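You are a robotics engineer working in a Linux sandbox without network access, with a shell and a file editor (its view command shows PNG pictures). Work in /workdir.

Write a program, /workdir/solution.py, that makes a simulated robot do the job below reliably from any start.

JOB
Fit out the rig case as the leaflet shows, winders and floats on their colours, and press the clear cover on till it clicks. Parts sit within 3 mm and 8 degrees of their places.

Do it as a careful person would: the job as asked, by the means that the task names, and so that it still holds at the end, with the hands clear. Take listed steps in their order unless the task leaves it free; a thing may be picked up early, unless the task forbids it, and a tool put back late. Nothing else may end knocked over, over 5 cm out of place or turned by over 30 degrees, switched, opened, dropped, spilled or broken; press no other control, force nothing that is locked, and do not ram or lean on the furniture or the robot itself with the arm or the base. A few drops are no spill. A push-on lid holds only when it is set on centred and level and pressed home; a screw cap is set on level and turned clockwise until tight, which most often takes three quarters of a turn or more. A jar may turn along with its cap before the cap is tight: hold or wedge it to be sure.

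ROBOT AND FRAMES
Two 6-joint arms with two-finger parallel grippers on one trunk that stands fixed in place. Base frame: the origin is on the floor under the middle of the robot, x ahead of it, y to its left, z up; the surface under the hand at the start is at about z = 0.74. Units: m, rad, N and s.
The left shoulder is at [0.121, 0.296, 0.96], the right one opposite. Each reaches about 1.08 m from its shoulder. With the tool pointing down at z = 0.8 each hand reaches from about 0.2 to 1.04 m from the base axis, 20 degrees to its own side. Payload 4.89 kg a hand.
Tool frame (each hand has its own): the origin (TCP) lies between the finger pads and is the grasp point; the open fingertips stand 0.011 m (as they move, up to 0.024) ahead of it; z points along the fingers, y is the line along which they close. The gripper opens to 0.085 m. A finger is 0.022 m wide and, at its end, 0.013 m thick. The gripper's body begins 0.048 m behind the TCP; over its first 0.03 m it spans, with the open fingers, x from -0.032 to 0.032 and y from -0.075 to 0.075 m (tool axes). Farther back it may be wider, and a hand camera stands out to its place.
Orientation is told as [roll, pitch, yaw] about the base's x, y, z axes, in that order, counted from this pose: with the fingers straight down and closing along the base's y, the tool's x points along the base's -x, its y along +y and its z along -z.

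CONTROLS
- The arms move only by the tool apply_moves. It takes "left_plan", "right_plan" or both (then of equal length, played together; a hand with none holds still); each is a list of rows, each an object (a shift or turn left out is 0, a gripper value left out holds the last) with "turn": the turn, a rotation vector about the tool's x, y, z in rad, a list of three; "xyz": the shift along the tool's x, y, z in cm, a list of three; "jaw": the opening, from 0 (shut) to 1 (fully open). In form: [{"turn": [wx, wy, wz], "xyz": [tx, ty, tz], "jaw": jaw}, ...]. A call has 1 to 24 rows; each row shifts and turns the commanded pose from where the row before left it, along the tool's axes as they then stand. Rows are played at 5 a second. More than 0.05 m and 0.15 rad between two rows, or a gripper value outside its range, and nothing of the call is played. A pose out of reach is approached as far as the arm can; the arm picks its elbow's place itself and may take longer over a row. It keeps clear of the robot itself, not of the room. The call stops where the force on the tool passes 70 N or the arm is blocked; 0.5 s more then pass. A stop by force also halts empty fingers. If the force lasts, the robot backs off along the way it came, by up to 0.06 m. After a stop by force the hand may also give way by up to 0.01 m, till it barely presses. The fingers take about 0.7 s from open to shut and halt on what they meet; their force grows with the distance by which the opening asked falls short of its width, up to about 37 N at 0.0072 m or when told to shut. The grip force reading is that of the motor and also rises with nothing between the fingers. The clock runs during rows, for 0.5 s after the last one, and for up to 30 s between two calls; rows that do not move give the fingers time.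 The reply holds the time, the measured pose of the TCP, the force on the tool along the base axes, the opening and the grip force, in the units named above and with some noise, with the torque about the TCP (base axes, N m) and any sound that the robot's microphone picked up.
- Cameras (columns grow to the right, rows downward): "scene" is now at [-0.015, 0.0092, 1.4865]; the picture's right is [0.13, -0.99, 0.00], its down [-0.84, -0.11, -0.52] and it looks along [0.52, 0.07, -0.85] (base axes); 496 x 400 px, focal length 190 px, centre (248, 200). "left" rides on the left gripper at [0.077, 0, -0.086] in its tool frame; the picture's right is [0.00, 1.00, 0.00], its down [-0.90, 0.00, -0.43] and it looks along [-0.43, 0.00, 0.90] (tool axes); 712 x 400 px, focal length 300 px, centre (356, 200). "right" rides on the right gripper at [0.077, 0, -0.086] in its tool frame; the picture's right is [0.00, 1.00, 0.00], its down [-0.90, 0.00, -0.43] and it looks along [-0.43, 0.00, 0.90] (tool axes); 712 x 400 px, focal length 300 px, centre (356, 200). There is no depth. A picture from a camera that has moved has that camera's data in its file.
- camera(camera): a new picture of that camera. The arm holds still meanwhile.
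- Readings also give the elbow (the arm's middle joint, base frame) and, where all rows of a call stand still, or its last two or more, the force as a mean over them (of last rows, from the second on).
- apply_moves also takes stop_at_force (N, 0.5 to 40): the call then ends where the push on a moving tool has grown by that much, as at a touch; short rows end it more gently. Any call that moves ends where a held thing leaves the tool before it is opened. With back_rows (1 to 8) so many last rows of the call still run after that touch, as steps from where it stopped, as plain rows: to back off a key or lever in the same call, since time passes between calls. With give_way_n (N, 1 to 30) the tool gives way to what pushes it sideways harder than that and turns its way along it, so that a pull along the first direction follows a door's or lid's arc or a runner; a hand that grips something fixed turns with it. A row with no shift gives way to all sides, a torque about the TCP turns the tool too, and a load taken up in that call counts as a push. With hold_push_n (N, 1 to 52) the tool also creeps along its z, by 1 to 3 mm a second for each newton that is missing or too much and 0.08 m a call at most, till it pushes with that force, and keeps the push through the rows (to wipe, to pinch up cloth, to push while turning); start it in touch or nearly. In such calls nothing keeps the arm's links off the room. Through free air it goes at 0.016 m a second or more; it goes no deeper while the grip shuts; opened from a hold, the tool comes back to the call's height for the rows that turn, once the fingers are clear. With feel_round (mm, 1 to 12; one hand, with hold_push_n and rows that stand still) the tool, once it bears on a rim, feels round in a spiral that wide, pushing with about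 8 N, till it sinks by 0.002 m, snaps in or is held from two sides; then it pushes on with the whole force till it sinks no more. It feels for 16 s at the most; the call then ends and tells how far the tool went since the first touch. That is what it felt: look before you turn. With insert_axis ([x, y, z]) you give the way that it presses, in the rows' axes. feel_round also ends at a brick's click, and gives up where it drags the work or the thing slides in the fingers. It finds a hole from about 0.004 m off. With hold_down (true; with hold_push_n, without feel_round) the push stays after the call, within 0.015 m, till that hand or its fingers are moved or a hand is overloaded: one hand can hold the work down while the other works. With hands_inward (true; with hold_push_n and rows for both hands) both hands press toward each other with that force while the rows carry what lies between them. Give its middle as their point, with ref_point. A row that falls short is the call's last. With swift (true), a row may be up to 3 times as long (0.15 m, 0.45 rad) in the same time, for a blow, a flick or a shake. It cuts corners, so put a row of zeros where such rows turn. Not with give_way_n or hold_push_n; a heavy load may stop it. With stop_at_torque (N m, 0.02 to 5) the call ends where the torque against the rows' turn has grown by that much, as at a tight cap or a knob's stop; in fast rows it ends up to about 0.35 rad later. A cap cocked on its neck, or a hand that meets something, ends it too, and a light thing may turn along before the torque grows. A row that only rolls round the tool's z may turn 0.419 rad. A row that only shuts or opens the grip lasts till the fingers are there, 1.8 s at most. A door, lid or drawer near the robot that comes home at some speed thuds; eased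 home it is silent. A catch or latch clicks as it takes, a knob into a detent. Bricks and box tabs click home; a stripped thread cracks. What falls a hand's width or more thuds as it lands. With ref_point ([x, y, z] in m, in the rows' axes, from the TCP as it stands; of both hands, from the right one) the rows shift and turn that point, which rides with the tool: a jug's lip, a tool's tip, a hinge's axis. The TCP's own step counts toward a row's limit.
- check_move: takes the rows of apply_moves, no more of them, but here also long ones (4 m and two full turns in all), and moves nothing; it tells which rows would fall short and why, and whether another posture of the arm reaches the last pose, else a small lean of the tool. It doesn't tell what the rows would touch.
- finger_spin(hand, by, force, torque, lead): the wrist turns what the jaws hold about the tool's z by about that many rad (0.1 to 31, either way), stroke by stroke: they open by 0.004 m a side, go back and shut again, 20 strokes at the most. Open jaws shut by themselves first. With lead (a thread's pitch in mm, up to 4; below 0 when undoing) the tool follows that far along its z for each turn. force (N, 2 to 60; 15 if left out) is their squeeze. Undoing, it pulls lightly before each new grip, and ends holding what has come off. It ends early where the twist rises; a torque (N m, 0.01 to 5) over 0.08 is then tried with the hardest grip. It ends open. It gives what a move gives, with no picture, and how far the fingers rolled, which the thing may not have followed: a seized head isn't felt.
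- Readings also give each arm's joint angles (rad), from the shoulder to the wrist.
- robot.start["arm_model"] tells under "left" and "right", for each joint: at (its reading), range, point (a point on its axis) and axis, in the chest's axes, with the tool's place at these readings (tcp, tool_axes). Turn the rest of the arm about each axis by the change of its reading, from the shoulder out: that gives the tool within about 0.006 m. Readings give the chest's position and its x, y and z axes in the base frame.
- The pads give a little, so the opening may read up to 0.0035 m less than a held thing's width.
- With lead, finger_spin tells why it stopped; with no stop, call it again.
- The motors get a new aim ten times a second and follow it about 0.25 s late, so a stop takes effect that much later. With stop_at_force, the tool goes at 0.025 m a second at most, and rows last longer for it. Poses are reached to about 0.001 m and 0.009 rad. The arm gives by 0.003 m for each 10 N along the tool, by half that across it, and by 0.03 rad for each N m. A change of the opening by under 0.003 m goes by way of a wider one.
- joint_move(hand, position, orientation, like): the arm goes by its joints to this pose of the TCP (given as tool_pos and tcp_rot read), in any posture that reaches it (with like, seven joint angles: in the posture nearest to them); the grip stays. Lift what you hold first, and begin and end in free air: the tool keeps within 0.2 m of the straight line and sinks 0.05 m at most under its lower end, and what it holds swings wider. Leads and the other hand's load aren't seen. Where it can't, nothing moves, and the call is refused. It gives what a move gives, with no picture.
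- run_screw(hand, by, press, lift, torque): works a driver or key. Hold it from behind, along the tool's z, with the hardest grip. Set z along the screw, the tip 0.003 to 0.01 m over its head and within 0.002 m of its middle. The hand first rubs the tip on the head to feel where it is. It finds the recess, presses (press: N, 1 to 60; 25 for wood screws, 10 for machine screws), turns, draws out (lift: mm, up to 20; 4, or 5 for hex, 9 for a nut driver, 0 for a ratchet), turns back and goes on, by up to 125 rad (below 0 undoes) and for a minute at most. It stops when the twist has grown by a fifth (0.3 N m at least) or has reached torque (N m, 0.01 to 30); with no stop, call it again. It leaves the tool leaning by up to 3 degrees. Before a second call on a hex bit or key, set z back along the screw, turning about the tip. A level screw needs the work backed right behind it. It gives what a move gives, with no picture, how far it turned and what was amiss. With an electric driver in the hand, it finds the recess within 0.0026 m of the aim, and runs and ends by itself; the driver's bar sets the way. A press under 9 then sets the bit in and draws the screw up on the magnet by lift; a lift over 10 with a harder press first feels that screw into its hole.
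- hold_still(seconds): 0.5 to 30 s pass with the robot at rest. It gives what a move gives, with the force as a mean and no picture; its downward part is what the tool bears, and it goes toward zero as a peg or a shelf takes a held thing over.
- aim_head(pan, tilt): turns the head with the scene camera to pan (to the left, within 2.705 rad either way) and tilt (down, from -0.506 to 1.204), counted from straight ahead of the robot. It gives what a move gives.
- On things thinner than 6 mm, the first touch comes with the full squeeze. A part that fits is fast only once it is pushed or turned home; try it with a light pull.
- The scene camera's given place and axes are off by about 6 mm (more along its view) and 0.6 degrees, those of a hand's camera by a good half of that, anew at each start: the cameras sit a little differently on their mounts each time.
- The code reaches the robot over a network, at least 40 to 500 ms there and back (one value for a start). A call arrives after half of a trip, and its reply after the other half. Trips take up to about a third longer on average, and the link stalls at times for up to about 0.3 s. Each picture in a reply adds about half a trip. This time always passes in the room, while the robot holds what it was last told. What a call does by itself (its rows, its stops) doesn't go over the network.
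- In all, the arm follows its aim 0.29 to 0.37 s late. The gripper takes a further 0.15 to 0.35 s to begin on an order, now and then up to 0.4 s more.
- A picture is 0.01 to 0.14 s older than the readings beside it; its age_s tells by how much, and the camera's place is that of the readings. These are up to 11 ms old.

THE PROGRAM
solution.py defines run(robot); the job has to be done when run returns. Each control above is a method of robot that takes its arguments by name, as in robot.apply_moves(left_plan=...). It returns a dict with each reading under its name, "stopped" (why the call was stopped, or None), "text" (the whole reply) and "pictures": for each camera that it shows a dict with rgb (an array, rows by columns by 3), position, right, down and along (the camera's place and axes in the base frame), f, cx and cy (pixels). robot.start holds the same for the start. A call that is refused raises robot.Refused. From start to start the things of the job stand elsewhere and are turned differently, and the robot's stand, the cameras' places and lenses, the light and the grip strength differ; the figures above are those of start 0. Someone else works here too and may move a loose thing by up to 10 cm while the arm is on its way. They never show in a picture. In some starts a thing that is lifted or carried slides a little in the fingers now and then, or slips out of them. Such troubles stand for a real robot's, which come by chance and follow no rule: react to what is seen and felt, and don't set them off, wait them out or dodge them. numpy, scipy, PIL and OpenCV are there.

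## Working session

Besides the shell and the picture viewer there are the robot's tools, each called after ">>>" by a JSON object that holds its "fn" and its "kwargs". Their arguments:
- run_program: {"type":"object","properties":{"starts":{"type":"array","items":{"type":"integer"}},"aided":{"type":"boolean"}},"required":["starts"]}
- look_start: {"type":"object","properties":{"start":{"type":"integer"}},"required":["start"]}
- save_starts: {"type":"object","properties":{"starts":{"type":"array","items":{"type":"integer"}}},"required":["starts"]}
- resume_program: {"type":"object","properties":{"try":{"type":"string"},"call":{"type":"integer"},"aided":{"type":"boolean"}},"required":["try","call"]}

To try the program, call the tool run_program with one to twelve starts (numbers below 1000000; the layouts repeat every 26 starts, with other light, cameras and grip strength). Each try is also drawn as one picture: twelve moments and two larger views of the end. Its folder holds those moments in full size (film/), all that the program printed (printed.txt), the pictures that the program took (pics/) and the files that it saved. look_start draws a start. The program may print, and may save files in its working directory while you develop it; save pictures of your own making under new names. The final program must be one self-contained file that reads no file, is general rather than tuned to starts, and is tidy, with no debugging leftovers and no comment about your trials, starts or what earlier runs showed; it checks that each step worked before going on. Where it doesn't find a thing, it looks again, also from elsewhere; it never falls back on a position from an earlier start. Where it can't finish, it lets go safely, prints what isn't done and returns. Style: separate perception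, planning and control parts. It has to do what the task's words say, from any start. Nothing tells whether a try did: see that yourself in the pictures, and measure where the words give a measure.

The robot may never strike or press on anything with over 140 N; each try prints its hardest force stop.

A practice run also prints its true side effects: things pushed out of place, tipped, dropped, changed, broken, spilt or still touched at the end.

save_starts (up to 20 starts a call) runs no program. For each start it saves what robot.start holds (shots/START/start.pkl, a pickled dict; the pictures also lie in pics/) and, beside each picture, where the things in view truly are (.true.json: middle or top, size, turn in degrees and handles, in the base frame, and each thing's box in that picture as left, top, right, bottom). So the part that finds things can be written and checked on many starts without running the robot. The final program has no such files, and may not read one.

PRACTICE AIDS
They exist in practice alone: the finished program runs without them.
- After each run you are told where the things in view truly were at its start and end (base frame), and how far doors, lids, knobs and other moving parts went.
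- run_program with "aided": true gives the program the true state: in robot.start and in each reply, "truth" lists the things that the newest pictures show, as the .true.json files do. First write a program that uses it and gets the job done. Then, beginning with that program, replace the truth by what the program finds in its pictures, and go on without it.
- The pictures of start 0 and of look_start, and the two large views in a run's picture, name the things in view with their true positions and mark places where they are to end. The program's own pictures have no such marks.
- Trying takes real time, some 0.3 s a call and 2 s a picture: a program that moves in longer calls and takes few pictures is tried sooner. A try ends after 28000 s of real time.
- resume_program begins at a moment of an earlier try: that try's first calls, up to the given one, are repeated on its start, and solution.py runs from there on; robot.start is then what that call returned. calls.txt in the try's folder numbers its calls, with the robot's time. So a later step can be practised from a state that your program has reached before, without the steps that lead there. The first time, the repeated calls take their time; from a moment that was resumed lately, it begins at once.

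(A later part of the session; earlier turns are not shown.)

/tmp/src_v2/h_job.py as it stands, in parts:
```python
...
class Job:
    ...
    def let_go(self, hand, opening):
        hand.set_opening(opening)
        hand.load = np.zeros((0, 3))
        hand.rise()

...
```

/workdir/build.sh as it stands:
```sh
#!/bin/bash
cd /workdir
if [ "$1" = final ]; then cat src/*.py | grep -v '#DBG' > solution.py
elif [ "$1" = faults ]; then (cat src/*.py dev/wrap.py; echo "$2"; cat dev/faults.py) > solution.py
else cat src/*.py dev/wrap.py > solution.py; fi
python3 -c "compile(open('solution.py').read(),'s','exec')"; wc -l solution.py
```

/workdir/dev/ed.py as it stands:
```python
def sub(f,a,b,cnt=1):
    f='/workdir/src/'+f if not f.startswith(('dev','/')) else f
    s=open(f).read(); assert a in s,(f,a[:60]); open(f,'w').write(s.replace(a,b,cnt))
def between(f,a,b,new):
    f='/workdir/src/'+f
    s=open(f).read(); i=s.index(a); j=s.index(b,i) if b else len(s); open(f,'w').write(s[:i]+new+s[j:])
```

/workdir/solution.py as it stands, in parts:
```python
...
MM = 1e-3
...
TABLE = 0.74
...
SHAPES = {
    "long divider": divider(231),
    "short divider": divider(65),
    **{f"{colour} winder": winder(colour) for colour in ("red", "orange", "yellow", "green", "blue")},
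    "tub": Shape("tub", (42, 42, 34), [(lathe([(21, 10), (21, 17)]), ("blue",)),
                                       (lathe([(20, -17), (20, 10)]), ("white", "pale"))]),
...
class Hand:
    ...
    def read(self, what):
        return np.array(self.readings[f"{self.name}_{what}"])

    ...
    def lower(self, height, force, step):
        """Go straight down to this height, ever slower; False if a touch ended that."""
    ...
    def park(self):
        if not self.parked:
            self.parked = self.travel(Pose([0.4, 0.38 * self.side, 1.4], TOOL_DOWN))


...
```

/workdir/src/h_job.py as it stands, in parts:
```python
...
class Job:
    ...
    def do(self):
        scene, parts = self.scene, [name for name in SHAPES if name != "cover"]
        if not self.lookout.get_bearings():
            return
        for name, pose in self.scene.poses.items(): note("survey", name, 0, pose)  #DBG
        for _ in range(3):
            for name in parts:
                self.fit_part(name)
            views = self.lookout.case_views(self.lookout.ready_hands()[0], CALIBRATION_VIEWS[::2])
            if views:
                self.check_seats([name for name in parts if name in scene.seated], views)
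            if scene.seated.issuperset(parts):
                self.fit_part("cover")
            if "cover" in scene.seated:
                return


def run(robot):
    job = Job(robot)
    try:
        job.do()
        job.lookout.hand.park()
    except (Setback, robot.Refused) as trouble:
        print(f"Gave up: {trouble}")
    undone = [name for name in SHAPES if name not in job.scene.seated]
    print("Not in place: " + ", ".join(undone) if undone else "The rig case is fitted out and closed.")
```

```bash
cd /workdir && cat src/c2_case.py src/c3_things.py
```

```text
# ---------------------------------------------------------------- perception: the case

CASE_POINTS, CASE_OUTWARD = case_edges()


def around(point, radius):
    return np.subtract(point[:2], radius), np.add(point[:2], radius)


def ranked(fits):
    return sorted(fits, key=lambda fit: -fit[0])


def best_of(fits):
    return max(fits, key=lambda fit: fit[0], default=(0.0, None))


def ridges(views, grid):
    """How much each point of the grid is brighter than what lies round it."""
    total = 0
    for view in views:
        flat = view.at(view.brightness, grid)
        seen = cv2.erode(view.at(view.clear, grid), np.ones((7, 7), np.uint8))
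        contrast = cv2.GaussianBlur(flat, (0, 0), 0.6) - cv2.GaussianBlur(flat, (0, 0), 2.0)
        total = total + seen * np.tanh(contrast / 0.08)
    return total


def spot_case(views, low, high, lifts=(0.0,)):
    """The level pose within these bounds at which the case's walls best match bright ridges.

    The lifts make up for a camera whose height is in doubt."""
    step, half = 2 * MM, 75
    grid = floor_grid(np.subtract(low, half * step), np.add(high, half * step), TABLE + 21 * MM, step)
    maps = [ridges(views, grid + lift * UP) for lift in lifts]
    fits = []
    for yaw in np.radians(np.arange(0, 360, 2)):
        crests = (CASE_POINTS - 1.5 * MM * CASE_OUTWARD) @ yawed(yaw).T
        columns, rows = np.round(crests[:, :2] / step).astype(int).T + half
        template = np.zeros((2 * half + 1,) * 2, np.float32)
        np.add.at(template, (rows, columns), 1)
        for shown in maps:
            _, score, _, (column, row) = cv2.minMaxLoc(cv2.matchTemplate(shown, template, cv2.TM_CCORR))
            fits.append((score, level_pose(*grid[row + half, column + half, :2], TABLE, yaw)))
    return best_of(fits)[1]


def match_case(view, case, clear, reach):
    """The case's edge points in sight: those met in the picture, where, and along which normals."""
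    points, outward = case.outward(CASE_POINTS), CASE_OUTWARD @ case.R.T
    pixels = view.project(points)
    along = view.project(points + 1e-4 * np.cross(UP, outward)) - pixels
    normals = unit(along[:, ::-1] * [-1, 1])
    offsets = np.arange(-reach - 0.5, reach + 0.51, 0.25)
    profile = view.sample(view.brightness, pixels[:, None] + offsets[:, None] * normals[:, None])
    misses, _, drop = best_offsets(profile[:, :-4] - profile[:, 4:], offsets[2:-2], reach)
    sighted = view.sample(clear, pixels) > 0.99
    met = sighted & (drop > 0.05)
    return CASE_POINTS[met], (pixels + misses[:, None] * normals)[met], normals[met], sighted.sum()


def fit_case(views, guesses, bodies=(), calibrate=False):
    """The case's pose from a guess for each view, and the share of its edges that are met.

    With calibrate, the camera's mount is fitted along with it."""
    camera, case = views[0].camera, guesses[0]
    clears = [view.clear * (1 - view.covered(bodies, 2)) for view in views]
    stiffness = np.r_[1, 1, 1e12, 1e12, 1e12, 1, np.full(6, 1e4 if calibrate else 1e12)]
    for reach, scale in ((5, 4), (4, 2), (3, 1), (3, 0.6), (2, 0.4), (2, 0.4)):
        rows, misses, sighted = [], [], 0
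        for view, guess, clear in zip(views, guesses, clears):
            own, pixels, normals, count = match_case(view, guess, clear, reach)
            points = case.outward(own)
            slopes = view.slopes(points, normals)
            rows.append(np.hstack([slopes, np.cross(points - case.p, slopes), -slopes @ view.tool.R,
                                   -np.cross(points - view.pose.p, slopes) @ view.tool.R]))
            misses.append(((pixels - view.project(points)) * normals).sum(1))
            sighted += count
        misses = np.concatenate(misses)
        strain = np.r_[np.zeros(6), camera.mount.p - camera.given.p,
                       turn_vector(camera.mount.R @ camera.given.R.T)] * calibrate
        step = robust_step(np.vstack(rows), misses, scale, stiffness, strain)
        case = level_pose(*(case.p + step[:3])[:2], TABLE, case.yaw + step[5])
        guesses = [case] * len(views)
        if calibrate:
            camera.mount = camera.mount.nudged(step[6:])
    return case, np.sum(np.abs(misses) < 0.8) / max(sighted, 150)


def fit_mount(views, near):
    """Fit a camera's mount to its views of the case, beginning with those that agree on where that is."""
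    guesses = [fit_case([view], [spot_case([view], *around(near, 0.11), (-8 * MM, 0, 8 * MM))])[0] for view in views]
    agreeing = max(([k for k, other in enumerate(guesses) if np.linalg.norm(other.p - guess.p) < 0.018
                     and abs(wrap(other.yaw - guess.yaw)) < 0.06] for guess in guesses), key=len)
    case, _ = fit_case([views[k] for k in agreeing], [guesses[k] for k in agreeing], calibrate=True)
    return fit_case(views, [case] * len(views), calibrate=True)


def white_balance(views, case):
    """Gains that make the bare floor of the empty case grey."""
    floor = case.outward(floor_grid((-0.1, -0.018), (0.1, 0.005), CASE_FLOOR * MM, 3 * MM).reshape(-1, 3))
    colours = [view.at(view.raw.astype(np.float32), floor)[view.at(view.clear, floor) > 0.99] for view in views]
    colour = np.median(np.vstack(colours), 0)
    return (colour.mean() / colour).astype(np.float32)


def read_colours(views, case):
    """The colours of the case's pockets and of its posts, in their order."""
    def best_order(colours, marks):
        shown = np.array([[np.mean([view.at(view.paint(colour), case.outward(mark * MM)) for view in views])
                           for colour in colours] for mark in marks])
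        order = max(itertools.permutations(range(len(colours))), key=lambda order: shown[range(len(order)), order].sum())
        return [colours[k] for k in order]

    pocket_floor = floor_grid((-6, -15), (7, 16), CASE_FLOOR, 3).reshape(-1, 3)
    return (best_order(WINDER_COLOURS, [pocket_floor + [x, y, 0] for x, y in POCKETS]),
            best_order(FLOAT_COLOURS, [6 * circle(16) + post[:3] for post in POSTS]))


# ---------------------------------------------------------------- perception: the other things

def outline(view, shape, pose, spacing):
    """For each piece the points along its visible outline, with their normals in the picture."""
    loops = []
    for own, paints in shape.pieces:
        points = pose.outward(own)
        pixels = view.project(points)
        order = cv2.convexHull(pixels.astype(np.float32), returnPoints=False)[:, 0]
        loop = np.r_[order, order[0]]
        sides = np.diff(pixels[loop], axis=0)
        marks = np.r_[0, np.cumsum(np.linalg.norm(sides, axis=1))]
        at = np.linspace(0, marks[-1], int(np.clip(marks[-1] / spacing, 8, 250)), endpoint=False) + 0.01
        side = (np.searchsorted(marks, at) - 1).clip(0, len(order) - 1)
        samples = np.stack([np.interp(at, marks, points[loop, k]) for k in range(3)], 1)
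        distance = np.linalg.norm(points.mean(0) - view.pose.p)
        loops.append((distance, samples, side, pixels[order], unit(sides[:, ::-1] * [1, -1]), paints))
    for distance, samples, side, _, normals, paints in loops:
        shown = np.ones(len(samples), bool)
        if shape.kind == "winder":
            shown &= np.abs(pose.inward(samples)[:, 2]) > 3.5 * MM
        for other, _, _, corners, facing, _ in loops:
            if other < distance:
                shown &= (view.project(samples) @ facing.T - (corners * facing).sum(1)).max(1) > 1
        yield samples[shown], normals[side[shown]], paints


def match_outline(view, clear, shape, pose, reach, floor):
    """Where the picture has the thing's outline: points, slopes, misses and how sure each is."""
    scale = view.focal / max(np.linalg.norm(pose.p - view.pose.p), 0.05)
    reach = max(2.0, reach * scale)
    offsets = np.arange(-np.ceil(reach) - 2, np.ceil(reach) + 2.01, 0.5)
    for points, normals, paints in outline(view, shape, pose, 2):
        pixels = view.project(points)
        sighted = (view.sample(clear, pixels) > 0.99) & (points[:, 2] > floor)
        if sighted.sum() < 2:
            continue
        points, normals = points[sighted], normals[sighted]
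        lines = pixels[sighted, None] + offsets[:, None] * normals[:, None]
        colour, paint = view.sample(view.rgb, lines), view.sample(view.paint(*paints), lines)
        colour = cv2.blur(colour, (1, 3))
        inner, outer = colour[:, 3:-5], colour[:, 5:-3]
        contrast = np.linalg.norm(outer - inner, axis=2) / ((outer + inner).max(2) / 2 + 15)
        merit = (0.1 + 0.9 * paint[:, :-8]) * (1 - 0.7 * paint[:, 8:]) * view.sample(clear, lines)[:, 4:-4]
        misses, index, strength = best_offsets(contrast, offsets[4:-4], reach, merit)
        yield points, view.slopes(points, normals), misses, merit[index] * np.minimum(strength / 0.09, 1)


# How firmly a fit is tied to its guess: along, then about, the three axes.
LOOSE = np.array([1e3, 1e3, 1e3, 3.0, 3.0, 3.0])
RESTING = np.array([1e3, 1e3, 1e12, 1e9, 1e9, 3.0])
LEVEL = np.array([1e3, 1e3, 1e3, 1e9, 1e9, 3.0])
FAR, NEAR = (7, 5, 3, 2, 1.2), (2.5, 1.5, 1.2, 1.2)
LENGTHWISE = (7, 4, 22, 14) + FAR


def fit_shape(sights, shape, guess, stiffness, reaches, axes=np.eye(3), floor=0.0):
    """How well (0 to 1) the thing's outline meets the views near the guess, and at which pose.

    Sights are views with their masks. Reaches (mm) tell how far edges are sought in each round."""
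    pose, score = guess, 0.0
    for reach in reaches:
        matches = [match for view, clear in sights
                   for match in match_outline(view, clear, shape, pose, reach * MM, floor)]
        if not matches:
            return 0.0, guess
        points, slopes, misses, sure = (np.concatenate(column) for column in zip(*matches))
        rows = np.hstack([slopes @ axes, np.cross(points - pose.p, slopes) @ axes])
        strain = np.r_[(pose.p - guess.p) @ axes, turn_vector(pose.R @ guess.R.T) @ axes]
        weight = np.sqrt(sure)
        step = robust_step(rows * weight[:, None], misses * weight, 0.4 * reach, stiffness, strain)
        pose = pose.nudged(np.r_[axes @ step[:3], axes @ step[3:]])
        score = np.sum(sure / (1 + (misses - rows @ step) ** 4)) / max(len(sure), 30)
    return score, pose


W_EDGE, W_PAINT, W_GLINT = 0.6, 0.4, 0.15


def probes(view, shape, pose):
    """Pixels, layers of evidence and weights whose sum tells whether the thing is at this pose."""
    scale = view.focal / np.linalg.norm(pose.p - view.pose.p)
    loops = list(outline(view, shape, pose, max(2, 0.12 * shape.reach * scale)))
    points, normals = (np.vstack([loop[k] for loop in loops]) for k in (0, 1))
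    pixels, (x, y), painted = view.project(points), normals.T, len(loops[0][0])
    band = normals[:painted] * max(1.5, 1.8 * MM * scale)
    found = [(pixels, layer, W_EDGE * part / max(len(x), 1)) for layer, part in enumerate((x * x - y * y, 2 * x * y))]
    found += [(pixels[:painted] + reach * band, 2, W_PAINT * share / max(painted, 1))
              for reach, share in ((-1, 0.5), (-2, 0.5), (1, -0.8))]
    if shape.kind == "sinker":
        found.append((view.project(pose.outward([[0, 0, shape.size[2] / 2 - 2.5 * MM]])), 3, W_GLINT))
    return (np.vstack([places for places, _, _ in found]),
            *(np.concatenate([np.broadcast_to(probe[k], len(probe[0])) for probe in found]) for k in (1, 2)))


def sweep(sights, shape, guesses, shifts):
    """For each guess the shift that fits the views best: a list of scores and poses."""
    middle = np.mean([guess.p for guess in guesses], 0) + shifts.mean(0)
    gain, count = np.zeros((2, len(guesses), len(shifts)), np.float32)
    for view, clear in sights:
        centre = view.project(middle)
        moved = [view.project(guess.p + shifts) - centre for guess in guesses]
        marks = [probes(view, shape, Pose(middle, guess.R)) for guess in guesses]
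        size = int(max(np.abs(mark[0] - centre).max(initial=1) for mark in marks)) + 2
        span = int(np.abs(moved).max()) + 2
        if size + span > 400:
            continue
        window = floor_grid([-size - span] * 2, [size + span + 1] * 2, 0, 1)[..., :2] + centre
        shown = view.sample(clear, window)
        layers = np.stack([view.sample(layer, window) * shown
                           for layer in (*view.edges, view.paint(*shape.pieces[0][1]), view.glints)])
        cuts = np.lib.stride_tricks.sliding_window_view(layers, (2 * span + 1,) * 2, (1, 2))
        shown = cv2.blur(shown, (size, size))
        for k, (pixels, layer, weights) in enumerate(marks):
            columns, rows = np.round(pixels - centre).astype(int).T + size
            response = np.einsum("k,kij->ij", weights.astype(np.float32), cuts[layer, rows, columns])
            gain[k] += view.sample(response, moved[k] + span)
            count[k] += view.sample(shown, moved[k] + span + size)
    scores = gain / np.maximum(count, 0.7 * len(sights))
    return [(row.max(), guess.shifted(shifts[row.argmax()])) for guess, row in zip(guesses, scores)]


def shift_grid(span, lifts=(0.0,)):
    return np.vstack([floor_grid([-span] * 2, [span + MM / 2] * 2, lift, 1.25 * MM).reshape(-1, 3) for lift in lifts])


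def rate(sights, shape, fit):
    """A fit's score with the paint inside the outline, and a sinker's eye, counted in."""
    score, pose = fit
    return (0.5 * score + 0.5 * sweep(sights, shape, [pose], np.zeros((1, 3)))[0][0]) * (1 if len(sights) > 1 else 0.8), pose


def presence(views, paints, grid):
    """Share of the views in which each point of the grid shows these paints."""
    seen = sum(view.at(view.clear, grid) for view in views)
    painted = sum(view.at(view.paint(*paints) * view.clear, grid) for view in views)
    return painted / np.maximum(seen, min(len(views), 1.5))


def patches(views, paints, low, high, height, radius, count):
    """Middles of the likeliest patches of these paints and of about this radius."""
    step = 2 * MM
    grid = floor_grid(np.subtract(low, 0.04), np.add(high, 0.04), height, step)
    share = presence(views, paints, grid) ** 2
    size = radius / step
    stand_out = cv2.GaussianBlur(share, (0, 0), 0.6 * size) - cv2.GaussianBlur(share, (0, 0), 2 * size)
    peaks = stand_out == cv2.dilate(stand_out, np.ones((2 * int(size) + 3,) * 2, np.uint8))
    peaks &= (stand_out > 0.06) & (grid[..., :2] > low).all(2) & (grid[..., :2] < high).all(2)
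    return grid[peaks][np.argsort(-stand_out[peaks])[:count]]


def spot_oblongs(views, paints, low, high, height, size, border, step):
    """Level poses, well apart, at which an oblong of these paints stands out from its border."""
    half = int(np.hypot(*size) / 2 / step + border / step) + 1
    grid = floor_grid(np.subtract(low, half * step), np.add(high, half * step), height, step)
    share = presence(views, paints, grid)
    cells = floor_grid([-half] * 2, [half + 1] * 2, 0, 1) * step
    yaws, scores = np.radians(np.arange(-90, 90, 2)), []
    for yaw in yaws:
        beyond = (np.abs(cells @ yawed(yaw))[..., :2] - np.divide(size, 2)).max(2)
        inside, round_it = beyond < step / 2, (beyond > step) & (beyond < step + border)
        template = (inside / inside.sum() - round_it / round_it.sum()).astype(np.float32)
        scores.append(cv2.matchTemplate(share, template, cv2.TM_CCORR))
    best, turned = np.max(scores, 0), np.argmax(scores, 0)
    poses = []
    while best.max() > 0.25 and len(poses) < 3:
        row, column = np.unravel_index(best.argmax(), best.shape)
        poses.append(level_pose(*grid[row + half, column + half], yaws[turned[row, column]]))
        cv2.circle(best, (int(column), int(row)), int(0.6 * size[0] / step), 0, -1)
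    return poses
```

```bash
cd /workdir && python3 - <<'E'
exec(open('dev/ed.py').read())
between('h_job.py','def run(robot):',None,'''def run(robot):
    job = Job(robot)
    for step in (job.do, job.withdraw):
        try:
            step()
        except Exception as trouble:
            print("CRASH " + traceback.format_exc()[-1500:])  #DBG
            print(f"Gave up: {trouble}")
    undone = [name for name in SHAPES if name not in job.scene.seated]
    print("Not in place: " + ", ".join(undone) if undone else "The rig case is fitted out and closed.")
''')
sub('h_job.py','''            if "cover" in scene.seated:
                return

''','''            if "cover" in scene.seated:
                return

    def withdraw(self):
        """Set down what a hand may still hold, and bring the hands out of the way."""
        for hand in self.hands.values():
            if hand.holding:
                hand.lower(TABLE, 3, 2 * MM)
                hand.let_go(hand.opening + 0.008)
        self.lookout.hand.park()

''')
E
cat > /tmp/f1.txt <<'E'
D=["long divider","short divider"]; W=[c+" winder" for c in ("red","orange","yellow","green","blue")]; S=["small sinker","medium sinker","large sinker"]; F=["orange float","white float"]
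ONLY=None
FAULTS={0:{"only":D,"long divider":["lift"],"short divider":["lift"]}, 14:{"only":D,"long divider":["way"],"short divider":["lift"]}, 3:{"only":D,"long divider":["lift"],"short divider":["way"]}, 7:{"only":D,"long divider":["lift"],"short divider":["lift"]},
 5:{"only":W, **{w:["lift"] for w in W}}, 6:{"only":W, **{w:["way"] for w in W}},
 10:{"only":["tub"]+F,"tub":["lift","way"], **{f:["lift"] for f in F}}, 11:{"only":S, **{s:["lift","way"] for s in S}},
 16:{"only":["tub"]+F,"tub":["lift"], **{f:["lift","way"] for f in F}}, 20:{"only":None,"cover":["lift","way"]},
 25:{"only":D+["red winder","tub","medium sinker","white float"],"red winder":["case"],"medium sinker":["case"],"white float":["case"],"tub":["case"]},
 18:{"only":S+F, **{s:["lift"] for s in S+F}}}
E
./build.sh faults "$(cat /tmp/f1.txt)"; cp solution.py dev/sol_021.py
```

```text
2332 solution.py
```

>>> {"fn": "run_program", "kwargs": {"starts": [104,118,107,111,109,110,114,115,120,124,129,122], "aided": true}}

```text
start 104: the program ran to its end; ended at 548 s after 243 calls; force stops 0; side effects: none; picture: runs/021_start104/film.png
truly, at the start (base frame, m): rig case middle [0.328, -0.082, 0.752], turned -92.0 degrees; long divider middle [0.44, 0.245, 0.77], turned -90.0 degrees; short divider middle [0.315, 0.315, 0.77], turned -90.0 degrees; red rig winder middle [0.474, 0.18, 0.775], turned -166.0 degrees; orange rig winder middle [0.318, 0.199, 0.775], turned -172.0 degrees; yellow rig winder middle [0.624, 0.138, 0.766], turned 136.0 degrees; green rig winder middle [0.253, 0.295, 0.766], turned -179.0 degrees; blue rig winder middle [0.527, 0.404, 0.775], turned 24.0 degrees; spare hook tub middle [0.504, 0.077, 0.766], turned 20.0 degrees; large sinker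 middle [0.377, 0.344, 0.771], turned 43.0 degrees; orange float middle [0.376, 0.231, 0.776], turned 179.0 degrees; white float middle [0.465, 0.44, 0.767], turned 144.0 degrees; clear cover middle [0.52, -0.098, 0.782], turned -97.0 degrees; case leaflet middle [0.778, 0.092, 0.873], turned -93.0 degrees; case parts board middle [0.42, 0.245, 0.753], turned -90.0 degrees
truly, at the end (base frame, m): rig case middle [0.326, -0.083, 0.752], turned -92.0 degrees; long divider middle [0.326, -0.083, 0.766], turned -92.0 degrees; short divider middle [0.29, -0.099, 0.766], turned -2.0 degrees; red rig winder middle [0.474, 0.18, 0.775], turned -167.0 degrees; orange rig winder middle [0.318, 0.199, 0.775], turned -172.0 degrees; yellow rig winder middle [0.624, 0.138, 0.766], turned 136.0 degrees; green rig winder middle [0.253, 0.295, 0.766], turned -179.0 degrees; blue rig winder middle [0.527, 0.404, 0.775], turned 24.0 degrees; spare hook tub middle [0.504, 0.077, 0.766], turned 20.0 degrees; small sinker middle [0.262, 0.078, 0.758], turned -156.0 degrees; medium sinker middle [0.248, 0.216, 0.76], turned 73.0 degrees; large sinker middle [0.377, 0.344, 0.771], turned 42.0 degrees; orange float middle [0.376, 0.231, 0.776], turned 179.0 degrees; white float middle [0.465, 0.44, 0.767], turned 144.0 degrees; clear cover middle [0.52, -0.098, 0.782], turned -97.0 degrees
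long divider: dropped for practice
short divider: dropped for practice
Not in place: red winder, orange winder, yellow winder, green winder, blue winder, tub, small sinker, medium sinker, large sinker, orange float, white float, cover

start 118: the program ran to its end; ended at 598 s after 421 calls; force stops 0; side effects: none; picture: runs/021_start118/film.png
truly, at the start (base frame, m): rig case middle [0.295, -0.295, 0.752], turned -79.0 degrees; long divider middle [0.39, 0.045, 0.77], turned -90.0 degrees; short divider middle [0.265, 0.115, 0.77], turned -90.0 degrees; red rig winder middle [0.204, 0.13, 0.766], turned 145.0 degrees; orange rig winder middle [0.562, 0.06, 0.766], turned 37.0 degrees; yellow rig winder middle [0.305, 0.194, 0.775], turned 172.0 degrees; green rig winder middle [0.502, -0.013, 0.775], turned 12.0 degrees; blue rig winder middle [0.563, 0.139, 0.766], turned 82.0 degrees; spare hook tub middle [0.249, 0.039, 0.766], turned 115.0 degrees; small sinker middle [0.506, 0.238, 0.758], turned 112.0 degrees; medium sinker middle [0.314, -0.15, 0.751], turned 174.0 degrees; large sinker middle [0.577, -0.008, 0.762], turned -57.0 degrees; orange float middle [0.565, -0.072, 0.767], turned -77.0 degrees; white float middle [0.181, 0.0, 0.767], turned -24.0 degrees; clear cover middle [0.49, -0.328, 0.782], turned -93.0 degrees; case leaflet middle [0.715, -0.089, 0.873], turned -88.0 degrees
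truly, at the end (base frame, m): rig case middle [0.293, -0.296, 0.752], turned -79.0 degrees; long divider middle [0.293, -0.296, 0.766], turned -79.0 degrees; short divider middle [0.219, 0.107, 0.749], turned -146.0 degrees; red rig winder middle [0.268, -0.062, 0.775], turned 44.0 degrees; orange rig winder middle [0.562, 0.06, 0.766], turned 37.0 degrees; yellow rig winder middle [0.304, 0.194, 0.775], turned 172.0 degrees; green rig winder middle [0.501, -0.013, 0.775], turned 12.0 degrees; blue rig winder middle [0.563, 0.139, 0.766], turned 82.0 degrees; spare hook tub middle [0.39, -0.173, 0.757], turned 125.0 degrees; small sinker middle [0.506, 0.238, 0.758], turned 112.0 degrees; medium sinker middle [0.313, -0.15, 0.751], turned 170.0 degrees; large sinker middle [0.577, -0.008, 0.762], turned -57.0 degrees; orange float middle [0.565, -0.072, 0.767], turned -77.0 degrees; white float middle [0.181, 0.0, 0.767], turned -24.0 degrees; clear cover middle [0.49, -0.328, 0.782], turned -93.0 degrees
long divider: dropped for practice
short divider: it slipped out of the fingers
short divider: dropped for practice
short divider: the fingers can't get at it
short divider: the fingers can't get at it
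short divider: the fingers can't get at it
Not in place: short divider, red winder, orange winder, yellow winder, green winder, blue winder, tub, small sinker, medium sinker, large sinker, orange float, white float, cover

start 107: the program ran to its end; ended at 378 s after 220 calls; force stops 0; side effects: none; picture: runs/021_start107/film.png
truly, at the start (base frame, m): rig case middle [0.394, -0.155, 0.752], turned -85.0 degrees; long divider middle [0.49, 0.195, 0.77], turned -90.0 degrees; short divider middle [0.365, 0.265, 0.77], turned -90.0 degrees; red rig winder middle [0.649, 0.298, 0.766], turned -7.0 degrees; orange rig winder middle [0.318, 0.23, 0.766], turned 169.0 degrees; yellow rig winder middle [0.681, 0.172, 0.766], turned 68.0 degrees; green rig winder middle [0.696, 0.038, 0.766], turned 99.0 degrees; blue rig winder middle [0.708, 0.299, 0.766], turned 131.0 degrees; spare hook tub middle [0.474, 0.035, 0.766], turned -58.0 degrees; medium sinker middle [0.354, 0.099, 0.769], turned -22.0 degrees; large sinker middle [0.46, 0.177, 0.771], turned -156.0 degrees; orange float middle [0.555, 0.105, 0.776], turned 146.0 degrees; white float middle [0.693, 0.227, 0.767], turned -111.0 degrees; clear cover middle [0.627, -0.133, 0.782], turned -87.0 degrees; case parts board middle [0.47, 0.195, 0.753], turned -90.0 degrees; case leaflet middle [0.848, 0.035, 0.873], turned -88.0 degrees
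truly, at the end (base frame, m): rig case middle [0.395, -0.155, 0.752], turned -85.0 degrees; long divider middle [0.395, -0.156, 0.766], turned -85.0 degrees; short divider middle [0.361, -0.176, 0.766], turned 5.0 degrees; red rig winder middle [0.649, 0.298, 0.766], turned -7.0 degrees; orange rig winder middle [0.318, 0.23, 0.766], turned 169.0 degrees; yellow rig winder middle [0.681, 0.172, 0.766], turned 68.0 degrees; green rig winder middle [0.696, 0.038, 0.766], turned 99.0 degrees; blue rig winder middle [0.708, 0.299, 0.766], turned 131.0 degrees; spare hook tub middle [0.474, 0.035, 0.766], turned -58.0 degrees; small sinker middle [0.386, 0.183, 0.767], turned -34.0 degrees; medium sinker middle [0.354, 0.099, 0.769], turned -22.0 degrees; large sinker middle [0.46, 0.177, 0.771], turned -156.0 degrees; orange float middle [0.555, 0.105, 0.776], turned 146.0 degrees; white float middle [0.693, 0.227, 0.767], turned -111.0 degrees; clear cover middle [0.627, -0.133, 0.782], turned -87.0 degrees
long divider: dropped for practice
short divider: dropped for practice
Not in place: red winder, orange winder, yellow winder, green winder, blue winder, tub, small sinker, medium sinker, large sinker, orange float, white float, cover

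start 111: the program ran to its end; ended at 463 s after 241 calls; force stops 0; side effects: none; picture: runs/021_start111/film.png
truly, at the start (base frame, m): rig case middle [0.345, -0.235, 0.752], turned -85.0 degrees; long divider middle [0.44, 0.095, 0.77], turned -90.0 degrees; short divider middle [0.315, 0.165, 0.77], turned -90.0 degrees; red rig winder middle [0.498, -0.051, 0.775], turned -85.0 degrees; orange rig winder middle [0.481, 0.149, 0.775], turned -176.0 degrees; yellow rig winder middle [0.654, 0.222, 0.766], turned -64.0 degrees; green rig winder middle [0.533, 0.236, 0.775], turned -63.0 degrees; blue rig winder middle [0.375, 0.129, 0.775], turned -5.0 degrees; spare hook tub middle [0.27, 0.009, 0.763], turned -132.0 degrees; small sinker middle [0.61, 0.031, 0.758], turned 107.0 degrees; large sinker middle [0.615, -0.029, 0.762], turned -11.0 degrees; orange float middle [0.251, 0.113, 0.767], turned 140.0 degrees; white float middle [0.473, 0.248, 0.776], turned -28.0 degrees; clear cover middle [0.58, -0.267, 0.782], turned -107.0 degrees; case parts board middle [0.42, 0.095, 0.753], turned -90.0 degrees; case leaflet middle [0.808, -0.141, 0.873], turned -91.0 degrees
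truly, at the end (base frame, m): rig case middle [0.344, -0.235, 0.752], turned -85.0 degrees; long divider middle [0.344, -0.235, 0.766], turned -85.0 degrees; short divider middle [0.31, -0.256, 0.766], turned -175.0 degrees; red rig winder middle [0.498, -0.051, 0.775], turned -85.0 degrees; orange rig winder middle [0.481, 0.149, 0.775], turned -176.0 degrees; yellow rig winder middle [0.654, 0.222, 0.766], turned -64.0 degrees; green rig winder middle [0.533, 0.236, 0.775], turned -63.0 degrees; blue rig winder middle [0.375, 0.129, 0.775], turned -5.0 degrees; spare hook tub middle [0.27, 0.009, 0.763], turned -132.0 degrees; small sinker middle [0.61, 0.031, 0.758], turned 107.0 degrees; medium sinker middle [0.37, -0.071, 0.769], turned -82.0 degrees; large sinker middle [0.615, -0.029, 0.762], turned -11.0 degrees; orange float middle [0.251, 0.113, 0.767], turned 140.0 degrees; white float middle [0.473, 0.248, 0.776], turned -28.0 degrees; clear cover middle [0.58, -0.267, 0.782], turned -107.0 degrees
long divider: dropped for practice
short divider: dropped for practice
Not in place: red winder, orange winder, yellow winder, green winder, blue winder, tub, small sinker, medium sinker, large sinker, orange float, white float, cover

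start 109: the program ran to its end; ended at 1006 s after 484 calls; force stops 0; side effects: none; picture: runs/021_start109/film.png
truly, at the start (base frame, m): rig case middle [0.293, -0.236, 0.752], turned -87.0 degrees; long divider middle [0.39, 0.145, 0.77], turned -90.0 degrees; short divider middle [0.265, 0.215, 0.77], turned -90.0 degrees; red rig winder middle [0.279, 0.274, 0.775], turned -102.0 degrees; orange rig winder middle [0.434, 0.217, 0.775], turned 107.0 degrees; yellow rig winder middle [0.36, 0.337, 0.766], turned -76.0 degrees; green rig winder middle [0.463, -0.012, 0.775], turned 122.0 degrees; blue rig winder middle [0.204, 0.288, 0.766], turned 28.0 degrees; spare hook tub middle [0.22, 0.169, 0.763], turned 93.0 degrees; large sinker middle [0.473, 0.12, 0.771], turned 64.0 degrees; orange float middle [0.544, -0.027, 0.767], turned 133.0 degrees; white float middle [0.335, 0.129, 0.776], turned -109.0 degrees; clear cover middle [0.489, -0.222, 0.782], turned -87.0 degrees; case leaflet middle [0.719, 0.025, 0.873], turned -92.0 degrees; case parts board middle [0.37, 0.145, 0.753], turned -90.0 degrees
truly, at the end (base frame, m): rig case middle [0.293, -0.236, 0.752], turned -87.0 degrees; long divider middle [0.39, 0.145, 0.77], turned -90.0 degrees; short divider middle [0.265, 0.215, 0.77], turned -90.0 degrees; red rig winder middle [0.325, -0.138, 0.771], turned -86.0 degrees; orange rig winder middle [0.325, -0.171, 0.771], turned 93.0 degrees; yellow rig winder middle [0.327, -0.205, 0.771], turned -87.0 degrees; green rig winder middle [0.329, -0.24, 0.771], turned 93.0 degrees; blue rig winder middle [0.331, -0.273, 0.771], turned -87.0 degrees; spare hook tub middle [0.22, 0.169, 0.763], turned 93.0 degrees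; small sinker middle [0.45, 0.276, 0.767], turned 175.0 degrees; medium sinker middle [0.268, -0.014, 0.769], turned -61.0 degrees; large sinker middle [0.473, 0.12, 0.771], turned 64.0 degrees; orange float middle [0.395, -0.064, 0.767], turned 99.0 degrees; white float middle [0.335, 0.129, 0.776], turned -109.0 degrees; clear cover middle [0.489, -0.222, 0.782], turned -87.0 degrees
red winder: dropped for practice
orange winder: dropped for practice
yellow winder: dropped for practice
green winder: dropped for practice
blue winder: dropped for practice
Not in place: long divider, short divider, tub, small sinker, medium sinker, large sinker, orange float, white float, cover

start 110: the program ran to its end; ended at 1293 s after 715 calls; force stops 0; side effects: case yellow on the floor; picture: runs/021_start110/film.png
truly, at the start (base frame, m): rig case middle [0.304, -0.284, 0.752], turned -105.0 degrees; long divider middle [0.39, 0.095, 0.77], turned -90.0 degrees; short divider middle [0.265, 0.165, 0.77], turned -90.0 degrees; red rig winder middle [0.267, 0.011, 0.775], turned -118.0 degrees; orange rig winder middle [0.358, -0.046, 0.775], turned 162.0 degrees; yellow rig winder middle [0.587, 0.256, 0.766], turned 103.0 degrees; green rig winder middle [0.564, -0.093, 0.766], turned -87.0 degrees; blue rig winder middle [0.587, 0.02, 0.766], turned -138.0 degrees; spare hook tub middle [0.281, -0.066, 0.766], turned 23.0 degrees; medium sinker middle [0.353, 0.289, 0.76], turned -165.0 degrees; large sinker middle [0.503, -0.029, 0.771], turned -51.0 degrees; orange float middle [0.254, 0.245, 0.776], turned -17.0 degrees; white float middle [0.199, 0.183, 0.767], turned -171.0 degrees; clear cover middle [0.532, -0.283, 0.782], turned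 -77.0 degrees; case leaflet middle [0.763, -0.101, 0.873], turned -89.0 degrees; case parts board middle [0.37, 0.095, 0.753], turned -90.0 degrees
truly, at the end (base frame, m): rig case middle [0.304, -0.283, 0.752], turned -105.0 degrees; long divider middle [0.39, 0.095, 0.77], turned -90.0 degrees; short divider middle [0.265, 0.165, 0.77], turned -90.0 degrees; red rig winder middle [0.363, -0.199, 0.771], turned -105.0 degrees; orange rig winder middle [0.354, -0.231, 0.771], turned 75.0 degrees; green rig winder middle [0.339, -0.297, 0.771], turned -104.0 degrees; blue rig winder middle [0.33, -0.33, 0.771], turned 76.0 degrees; spare hook tub middle [0.281, -0.066, 0.766], turned 23.0 degrees; small sinker middle [0.455, 0.204, 0.767], turned 34.0 degrees; medium sinker middle [0.353, 0.289, 0.76], turned -165.0 degrees; large sinker middle [0.503, -0.029, 0.771], turned -51.0 degrees; orange float middle [0.254, 0.245, 0.776], turned -17.0 degrees; white float middle [0.199, 0.183, 0.767], turned -171.0 degrees; clear cover middle [0.532, -0.283, 0.782], turned -77.0 degrees
red winder: dropped for practice
orange winder: dropped for practice
yellow winder: dropped for practice
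yellow winder: it can't be found
green winder: dropped for practice
green winder: it can't be found
blue winder: dropped for practice
yellow winder: it can't be found
yellow winder: it can't be found
Not in place: long divider, short divider, yellow winder, tub, small sinker, medium sinker, large sinker, orange float, white float, cover

start 114: the program ran to its end; ended at 1076 s after 663 calls; force stops 0; side effects: case orange float on the floor; case white float on the floor; picture: runs/021_start114/film.png
truly, at the start (base frame, m): rig case middle [0.41, -0.26, 0.752], turned -96.0 degrees; long divider middle [0.49, 0.095, 0.77], turned -90.0 degrees; short divider middle [0.365, 0.165, 0.77], turned -90.0 degrees; red rig winder middle [0.296, -0.147, 0.766], turned -6.0 degrees; orange rig winder middle [0.429, 0.187, 0.775], turned 98.0 degrees; yellow rig winder middle [0.665, 0.211, 0.766], turned -85.0 degrees; green rig winder middle [0.334, 0.246, 0.775], turned 19.0 degrees; blue rig winder middle [0.317, -0.012, 0.766], turned -12.0 degrees; spare hook tub middle [0.365, 0.025, 0.766], turned -90.0 degrees; small sinker middle [0.434, -0.016, 0.767], turned 73.0 degrees; large sinker middle [0.403, 0.277, 0.762], turned -41.0 degrees; orange float middle [0.357, 0.101, 0.776], turned -41.0 degrees; white float middle [0.307, 0.095, 0.767], turned -121.0 degrees; clear cover middle [0.602, -0.365, 0.782], turned -93.0 degrees; red beaded hook middle [0.559, -0.562, 0.756], turned -76.0 degrees; case leaflet middle [0.821, -0.19, 0.873], turned -95.0 degrees
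truly, at the end (base frame, m): rig case middle [0.41, -0.26, 0.752], turned -96.0 degrees; long divider middle [0.49, 0.095, 0.77], turned -90.0 degrees; short divider middle [0.365, 0.165, 0.77], turned -90.0 degrees; red rig winder middle [0.296, -0.147, 0.766], turned -6.0 degrees; orange rig winder middle [0.429, 0.187, 0.775], turned 98.0 degrees; yellow rig winder middle [0.665, 0.211, 0.766], turned -85.0 degrees; green rig winder middle [0.334, 0.246, 0.775], turned 19.0 degrees; blue rig winder middle [0.317, -0.012, 0.766], turned -12.0 degrees; spare hook tub middle [0.437, -0.35, 0.762], turned 148.0 degrees; small sinker middle [0.434, -0.016, 0.767], turned 73.0 degrees; medium sinker middle [0.557, -0.156, 0.76], turned -27.0 degrees; large sinker middle [0.403, 0.277, 0.762], turned -41.0 degrees; clear cover middle [0.602, -0.365, 0.782], turned -93.0 degrees
tub: dropped for practice
tub: dropped for practice
orange float: dropped for practice
orange float: it can't be found
white float: dropped for practice
white float: it can't be found
orange float: it can't be found
white float: it can't be found
orange float: it can't be found
white float: it can't be found
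Not in place: long divider, short divider, red winder, orange winder, yellow winder, green winder, blue winder, small sinker, medium sinker, large sinker, orange float, white float, cover

start 115: the program ran to its end; ended at 1019 s after 541 calls; force stops 0; side effects: none; picture: runs/021_start115/film.png
truly, at the start (base frame, m): rig case middle [0.341, -0.322, 0.752], turned -88.0 degrees; long divider middle [0.44, 0.045, 0.77], turned -90.0 degrees; short divider middle [0.315, 0.115, 0.77], turned -90.0 degrees; red rig winder middle [0.601, 0.07, 0.766], turned 170.0 degrees; orange rig winder middle [0.293, 0.035, 0.775], turned -83.0 degrees; yellow rig winder middle [0.638, 0.155, 0.766], turned -95.0 degrees; green rig winder middle [0.255, -0.028, 0.766], turned 47.0 degrees; blue rig winder middle [0.558, 0.072, 0.775], turned -10.0 degrees; spare hook tub middle [0.606, -0.007, 0.757], turned -114.0 degrees; medium sinker middle [0.325, -0.1, 0.769], turned -94.0 degrees; large sinker middle [0.615, -0.136, 0.762], turned 176.0 degrees; orange float middle [0.535, 0.225, 0.767], turned 36.0 degrees; white float middle [0.549, -0.031, 0.776], turned 161.0 degrees; clear cover middle [0.542, -0.321, 0.782], turned -88.0 degrees; case parts board middle [0.42, 0.045, 0.753], turned -90.0 degrees; case leaflet middle [0.762, -0.118, 0.873], turned -94.0 degrees
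truly, at the end (base frame, m): rig case middle [0.341, -0.323, 0.752], turned -88.0 degrees; long divider middle [0.44, 0.045, 0.77], turned -90.0 degrees; short divider middle [0.315, 0.115, 0.77], turned -90.0 degrees; red rig winder middle [0.601, 0.07, 0.766], turned 170.0 degrees; orange rig winder middle [0.293, 0.035, 0.775], turned -83.0 degrees; yellow rig winder middle [0.638, 0.155, 0.766], turned -95.0 degrees; green rig winder middle [0.255, -0.028, 0.766], turned 47.0 degrees; blue rig winder middle [0.558, 0.072, 0.775], turned -10.0 degrees; spare hook tub middle [0.611, -0.139, 0.757], turned -113.0 degrees; small sinker middle [0.41, -0.003, 0.756], turned -112.0 degrees; medium sinker middle [0.339, -0.185, 0.749], turned -93.0 degrees; large sinker middle [0.302, -0.31, 0.767], turned -111.0 degrees; orange float middle [0.535, 0.225, 0.767], turned 36.0 degrees; white float middle [0.549, -0.031, 0.776], turned 161.0 degrees; clear cover middle [0.542, -0.321, 0.782], turned -88.0 degrees
small sinker: dropped for practice
small sinker: dropped for practice
small sinker: the fingers can't get at it
medium sinker: dropped for practice
medium sinker: dropped for practice
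medium sinker: the fingers can't get at it
large sinker: dropped for practice
large sinker: it slipped out of the fingers
large sinker: dropped for practice
small sinker: the fingers can't get at it
medium sinker: the fingers can't get at it
small sinker: the fingers can't get at it
medium sinker: the fingers can't get at it
Not in place: long divider, short divider, red winder, orange winder, yellow winder, green winder, blue winder, tub, small sinker, medium sinker, orange float, white float, cover

start 120: the program ran to its end; ended at 900 s after 583 calls; force stops 0; side effects: none; picture: runs/021_start120/film.png
truly, at the start (base frame, m): rig case middle [0.287, -0.142, 0.752], turned -92.0 degrees; long divider middle [0.39, 0.195, 0.77], turned -90.0 degrees; short divider middle [0.265, 0.265, 0.77], turned -90.0 degrees; red rig winder middle [0.575, 0.214, 0.766], turned -75.0 degrees; orange rig winder middle [0.563, 0.095, 0.766], turned -67.0 degrees; yellow rig winder middle [0.506, 0.347, 0.775], turned -179.0 degrees; green rig winder middle [0.615, 0.311, 0.766], turned 171.0 degrees; blue rig winder middle [0.418, 0.291, 0.775], turned -176.0 degrees; spare hook tub middle [0.234, 0.335, 0.766], turned 10.0 degrees; medium sinker middle [0.318, 0.162, 0.769], turned 75.0 degrees; large sinker middle [0.217, 0.206, 0.762], turned -98.0 degrees; orange float middle [0.409, 0.36, 0.776], turned -47.0 degrees; white float middle [0.317, 0.232, 0.776], turned -7.0 degrees; clear cover middle [0.491, -0.153, 0.782], turned -77.0 degrees; case leaflet middle [0.729, -0.092, 0.873], turned -89.0 degrees; case parts board middle [0.37, 0.195, 0.753], turned -90.0 degrees
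truly, at the end (base frame, m): rig case middle [0.287, -0.143, 0.752], turned -92.0 degrees; long divider middle [0.39, 0.195, 0.77], turned -90.0 degrees; short divider middle [0.265, 0.265, 0.77], turned -90.0 degrees; red rig winder middle [0.575, 0.214, 0.766], turned -75.0 degrees; orange rig winder middle [0.563, 0.095, 0.766], turned -67.0 degrees; yellow rig winder middle [0.506, 0.347, 0.775], turned -179.0 degrees; green rig winder middle [0.615, 0.311, 0.766], turned 171.0 degrees; blue rig winder middle [0.418, 0.291, 0.775], turned -176.0 degrees; spare hook tub middle [0.319, -0.231, 0.762], turned 77.0 degrees; small sinker middle [0.196, 0.146, 0.758], turned -74.0 degrees; medium sinker middle [0.318, 0.162, 0.769], turned 76.0 degrees; large sinker middle [0.217, 0.206, 0.762], turned -98.0 degrees; orange float middle [0.327, 0.299, 0.762], turned 58.0 degrees; white float middle [0.245, -0.233, 0.772], turned -166.0 degrees; clear cover middle [0.491, -0.153, 0.782], turned -77.0 degrees
tub: dropped for practice
orange float: dropped for practice
orange float: dropped for practice
orange float: the fingers can't get at it
white float: dropped for practice
white float: dropped for practice
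white float: it doesn't go into its place
orange float: the fingers can't get at it
orange float: the fingers can't get at it
Not in place: long divider, short divider, red winder, orange winder, yellow winder, green winder, blue winder, small sinker, medium sinker, large sinker, orange float, cover

start 124: the program crashed; ended at 0 s after 0 calls; force stops 0; side effects: none; picture: runs/021_start124/film.png
truly, at the start (base frame, m): rig case middle [0.431, -0.17, 0.752], turned 79.0 degrees; long divider middle [0.54, 0.195, 0.77], turned -90.0 degrees; short divider middle [0.415, 0.265, 0.77], turned -90.0 degrees; red rig winder middle [0.733, 0.128, 0.766], turned 92.0 degrees; orange rig winder middle [0.731, 0.071, 0.766], turned 43.0 degrees; yellow rig winder middle [0.455, 0.289, 0.775], turned -48.0 degrees; green rig winder middle [0.527, 0.384, 0.766], turned -130.0 degrees; blue rig winder middle [0.722, 0.192, 0.766], turned -77.0 degrees; spare hook tub middle [0.444, 0.193, 0.766], turned -112.0 degrees; small sinker middle [0.564, 0.07, 0.767], turned -169.0 degrees; medium sinker middle [0.436, 0.392, 0.76], turned 51.0 degrees; large sinker middle [0.396, 0.038, 0.771], turned 59.0 degrees; orange float middle [0.734, 0.3, 0.767], turned -120.0 degrees; white float middle [0.584, 0.161, 0.776], turned -165.0 degrees; clear cover middle [0.651, -0.148, 0.782], turned -96.0 degrees; case parts board middle [0.52, 0.195, 0.753], turned -90.0 degrees
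truly, at the end (base frame, m): rig case middle [0.431, -0.17, 0.752], turned 79.0 degrees; long divider middle [0.54, 0.195, 0.77], turned -90.0 degrees; short divider middle [0.415, 0.265, 0.77], turned -90.0 degrees; red rig winder middle [0.733, 0.128, 0.766], turned 92.0 degrees; orange rig winder middle [0.731, 0.071, 0.766], turned 43.0 degrees; yellow rig winder middle [0.455, 0.289, 0.775], turned -48.0 degrees; green rig winder middle [0.527, 0.384, 0.766], turned -130.0 degrees; blue rig winder middle [0.722, 0.192, 0.766], turned -77.0 degrees; spare hook tub middle [0.444, 0.193, 0.766], turned -112.0 degrees; small sinker middle [0.564, 0.07, 0.767], turned -169.0 degrees; medium sinker middle [0.436, 0.392, 0.76], turned 51.0 degrees; large sinker middle [0.396, 0.038, 0.771], turned 59.0 degrees; orange float middle [0.734, 0.3, 0.767], turned -120.0 degrees; white float middle [0.584, 0.161, 0.776], turned -165.0 degrees; clear cover middle [0.651, -0.148, 0.782], turned -96.0 degrees; case parts board middle [0.52, 0.195, 0.753], turned -90.0 degrees
Traceback (most recent call last):
  File "solution.py", line 2313, in <module>
    _todo = {k: list(v) for k, v in _plan.items()}
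                ~~~~^^^
TypeError: 'NoneType' object is not iterable

start 129: the program ran to its end; ended at 1022 s after 530 calls; force stops 0; side effects: none; picture: runs/021_start129/film.png
truly, at the start (base frame, m): rig case middle [0.418, -0.214, 0.752], turned 94.0 degrees; long divider middle [0.54, 0.195, 0.77], turned -90.0 degrees; short divider middle [0.415, 0.265, 0.77], turned -90.0 degrees; red rig winder middle [0.453, 0.101, 0.775], turned 0.0 degrees; orange rig winder middle [0.453, 0.348, 0.775], turned -102.0 degrees; yellow rig winder middle [0.713, 0.129, 0.766], turned 101.0 degrees; green rig winder middle [0.776, 0.283, 0.766], turned -124.0 degrees; blue rig winder middle [0.722, 0.036, 0.766], turned -34.0 degrees; spare hook tub middle [0.35, 0.07, 0.757], turned -91.0 degrees; small sinker middle [0.701, 0.17, 0.758], turned -121.0 degrees; medium sinker middle [0.739, 0.229, 0.76], turned -9.0 degrees; large sinker middle [0.442, 0.172, 0.771], turned 103.0 degrees; orange float middle [0.47, -0.044, 0.767], turned 110.0 degrees; white float middle [0.7, 0.32, 0.767], turned 164.0 degrees; clear cover middle [0.647, -0.155, 0.782], turned -93.0 degrees; red beaded hook middle [0.609, -0.462, 0.756], turned -76.0 degrees
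truly, at the end (base frame, m): rig case middle [0.418, -0.213, 0.752], turned 94.0 degrees; long divider middle [0.417, -0.214, 0.766], turned -86.0 degrees; short divider middle [0.452, -0.193, 0.766], turned -176.0 degrees; red rig winder middle [0.388, -0.312, 0.771], turned -86.0 degrees; orange rig winder middle [0.453, 0.348, 0.775], turned -102.0 degrees; yellow rig winder middle [0.713, 0.129, 0.766], turned 101.0 degrees; green rig winder middle [0.776, 0.283, 0.766], turned -124.0 degrees; blue rig winder middle [0.722, 0.036, 0.766], turned -34.0 degrees; spare hook tub middle [0.375, -0.129, 0.762], turned -100.0 degrees; small sinker middle [0.701, 0.17, 0.758], turned -121.0 degrees; medium sinker middle [0.479, -0.252, 0.754], turned 2.0 degrees; large sinker middle [0.441, 0.172, 0.771], turned 103.0 degrees; orange float middle [0.47, -0.044, 0.767], turned 110.0 degrees; white float middle [0.448, -0.12, 0.772], turned 124.0 degrees; clear cover middle [0.647, -0.155, 0.782], turned -93.0 degrees
red winder: dropped for practice
tub: dropped for practice
medium sinker: it slipped out of the fingers
medium sinker: dropped for practice
medium sinker: the grip had the wrong width
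medium sinker: the grip had the wrong width
medium sinker: the fingers can't get at it
medium sinker: the fingers can't get at it
white float: dropped for practice
medium sinker: the fingers can't get at it
medium sinker: the fingers can't get at it
Not in place: orange winder, yellow winder, green winder, blue winder, small sinker, medium sinker, large sinker, orange float, cover

start 122: the program ran to its end; ended at 1215 s after 660 calls; force stops 0; side effects: none; picture: runs/021_start122/film.png
truly, at the start (base frame, m): rig case middle [0.481, -0.279, 0.752], turned -92.0 degrees; long divider middle [0.59, 0.095, 0.77], turned -90.0 degrees; short divider middle [0.465, 0.165, 0.77], turned -90.0 degrees; red rig winder middle [0.466, 0.257, 0.775], turned -11.0 degrees; orange rig winder middle [0.777, 0.228, 0.766], turned -74.0 degrees; yellow rig winder middle [0.51, -0.045, 0.775], turned 168.0 degrees; green rig winder middle [0.514, 0.244, 0.775], turned 159.0 degrees; blue rig winder middle [0.663, -0.084, 0.766], turned -91.0 degrees; spare hook tub middle [0.408, 0.162, 0.757], turned 65.0 degrees; small sinker middle [0.566, 0.074, 0.767], turned 14.0 degrees; medium sinker middle [0.563, -0.1, 0.749], turned -4.0 degrees; large sinker middle [0.6, 0.245, 0.771], turned 41.0 degrees; orange float middle [0.631, 0.1, 0.776], turned 30.0 degrees; white float middle [0.428, -0.106, 0.767], turned -28.0 degrees; clear cover middle [0.679, -0.244, 0.782], turned -79.0 degrees; case leaflet middle [0.929, -0.073, 0.873], turned -93.0 degrees
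truly, at the end (base frame, m): rig case middle [0.48, -0.279, 0.752], turned -91.0 degrees; long divider middle [0.59, 0.09, 0.77], turned -90.0 degrees; short divider middle [0.465, 0.165, 0.77], turned -90.0 degrees; red rig winder middle [0.466, 0.257, 0.775], turned -11.0 degrees; orange rig winder middle [0.777, 0.228, 0.766], turned -74.0 degrees; yellow rig winder middle [0.467, -0.033, 0.775], turned 135.0 degrees; green rig winder middle [0.514, 0.244, 0.775], turned 159.0 degrees; blue rig winder middle [0.663, -0.084, 0.766], turned -91.0 degrees; spare hook tub middle [0.408, 0.162, 0.757], turned 65.0 degrees; small sinker middle [0.444, -0.185, 0.763], turned 112.0 degrees; medium sinker middle [0.443, -0.223, 0.765], turned -132.0 degrees; large sinker middle [0.443, -0.264, 0.767], turned 43.0 degrees; orange float middle [0.625, 0.114, 0.762], turned -87.0 degrees; white float middle [0.489, -0.142, 0.753], turned -90.0 degrees; clear cover middle [0.679, -0.244, 0.782], turned -79.0 degrees
small sinker: dropped for practice
medium sinker: dropped for practice
large sinker: dropped for practice
large sinker: the fingers can't get at it
orange float: dropped for practice
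orange float: the fingers can't get at it
white float: dropped for practice
white float: the fingers can't get at it
large sinker: the fingers touched something on the way down
large sinker: the fingers touched something on the way down
large sinker: the fingers touched something on the way down
large sinker: the fingers touched something on the way down
large sinker: the fingers can't get at it
orange float: the fingers can't get at it
white float: the fingers can't get at it
orange float: the fingers can't get at it
white float: the fingers can't get at it
Not in place: long divider, short divider, red winder, orange winder, yellow winder, green winder, blue winder, tub, orange float, white float, cover
```

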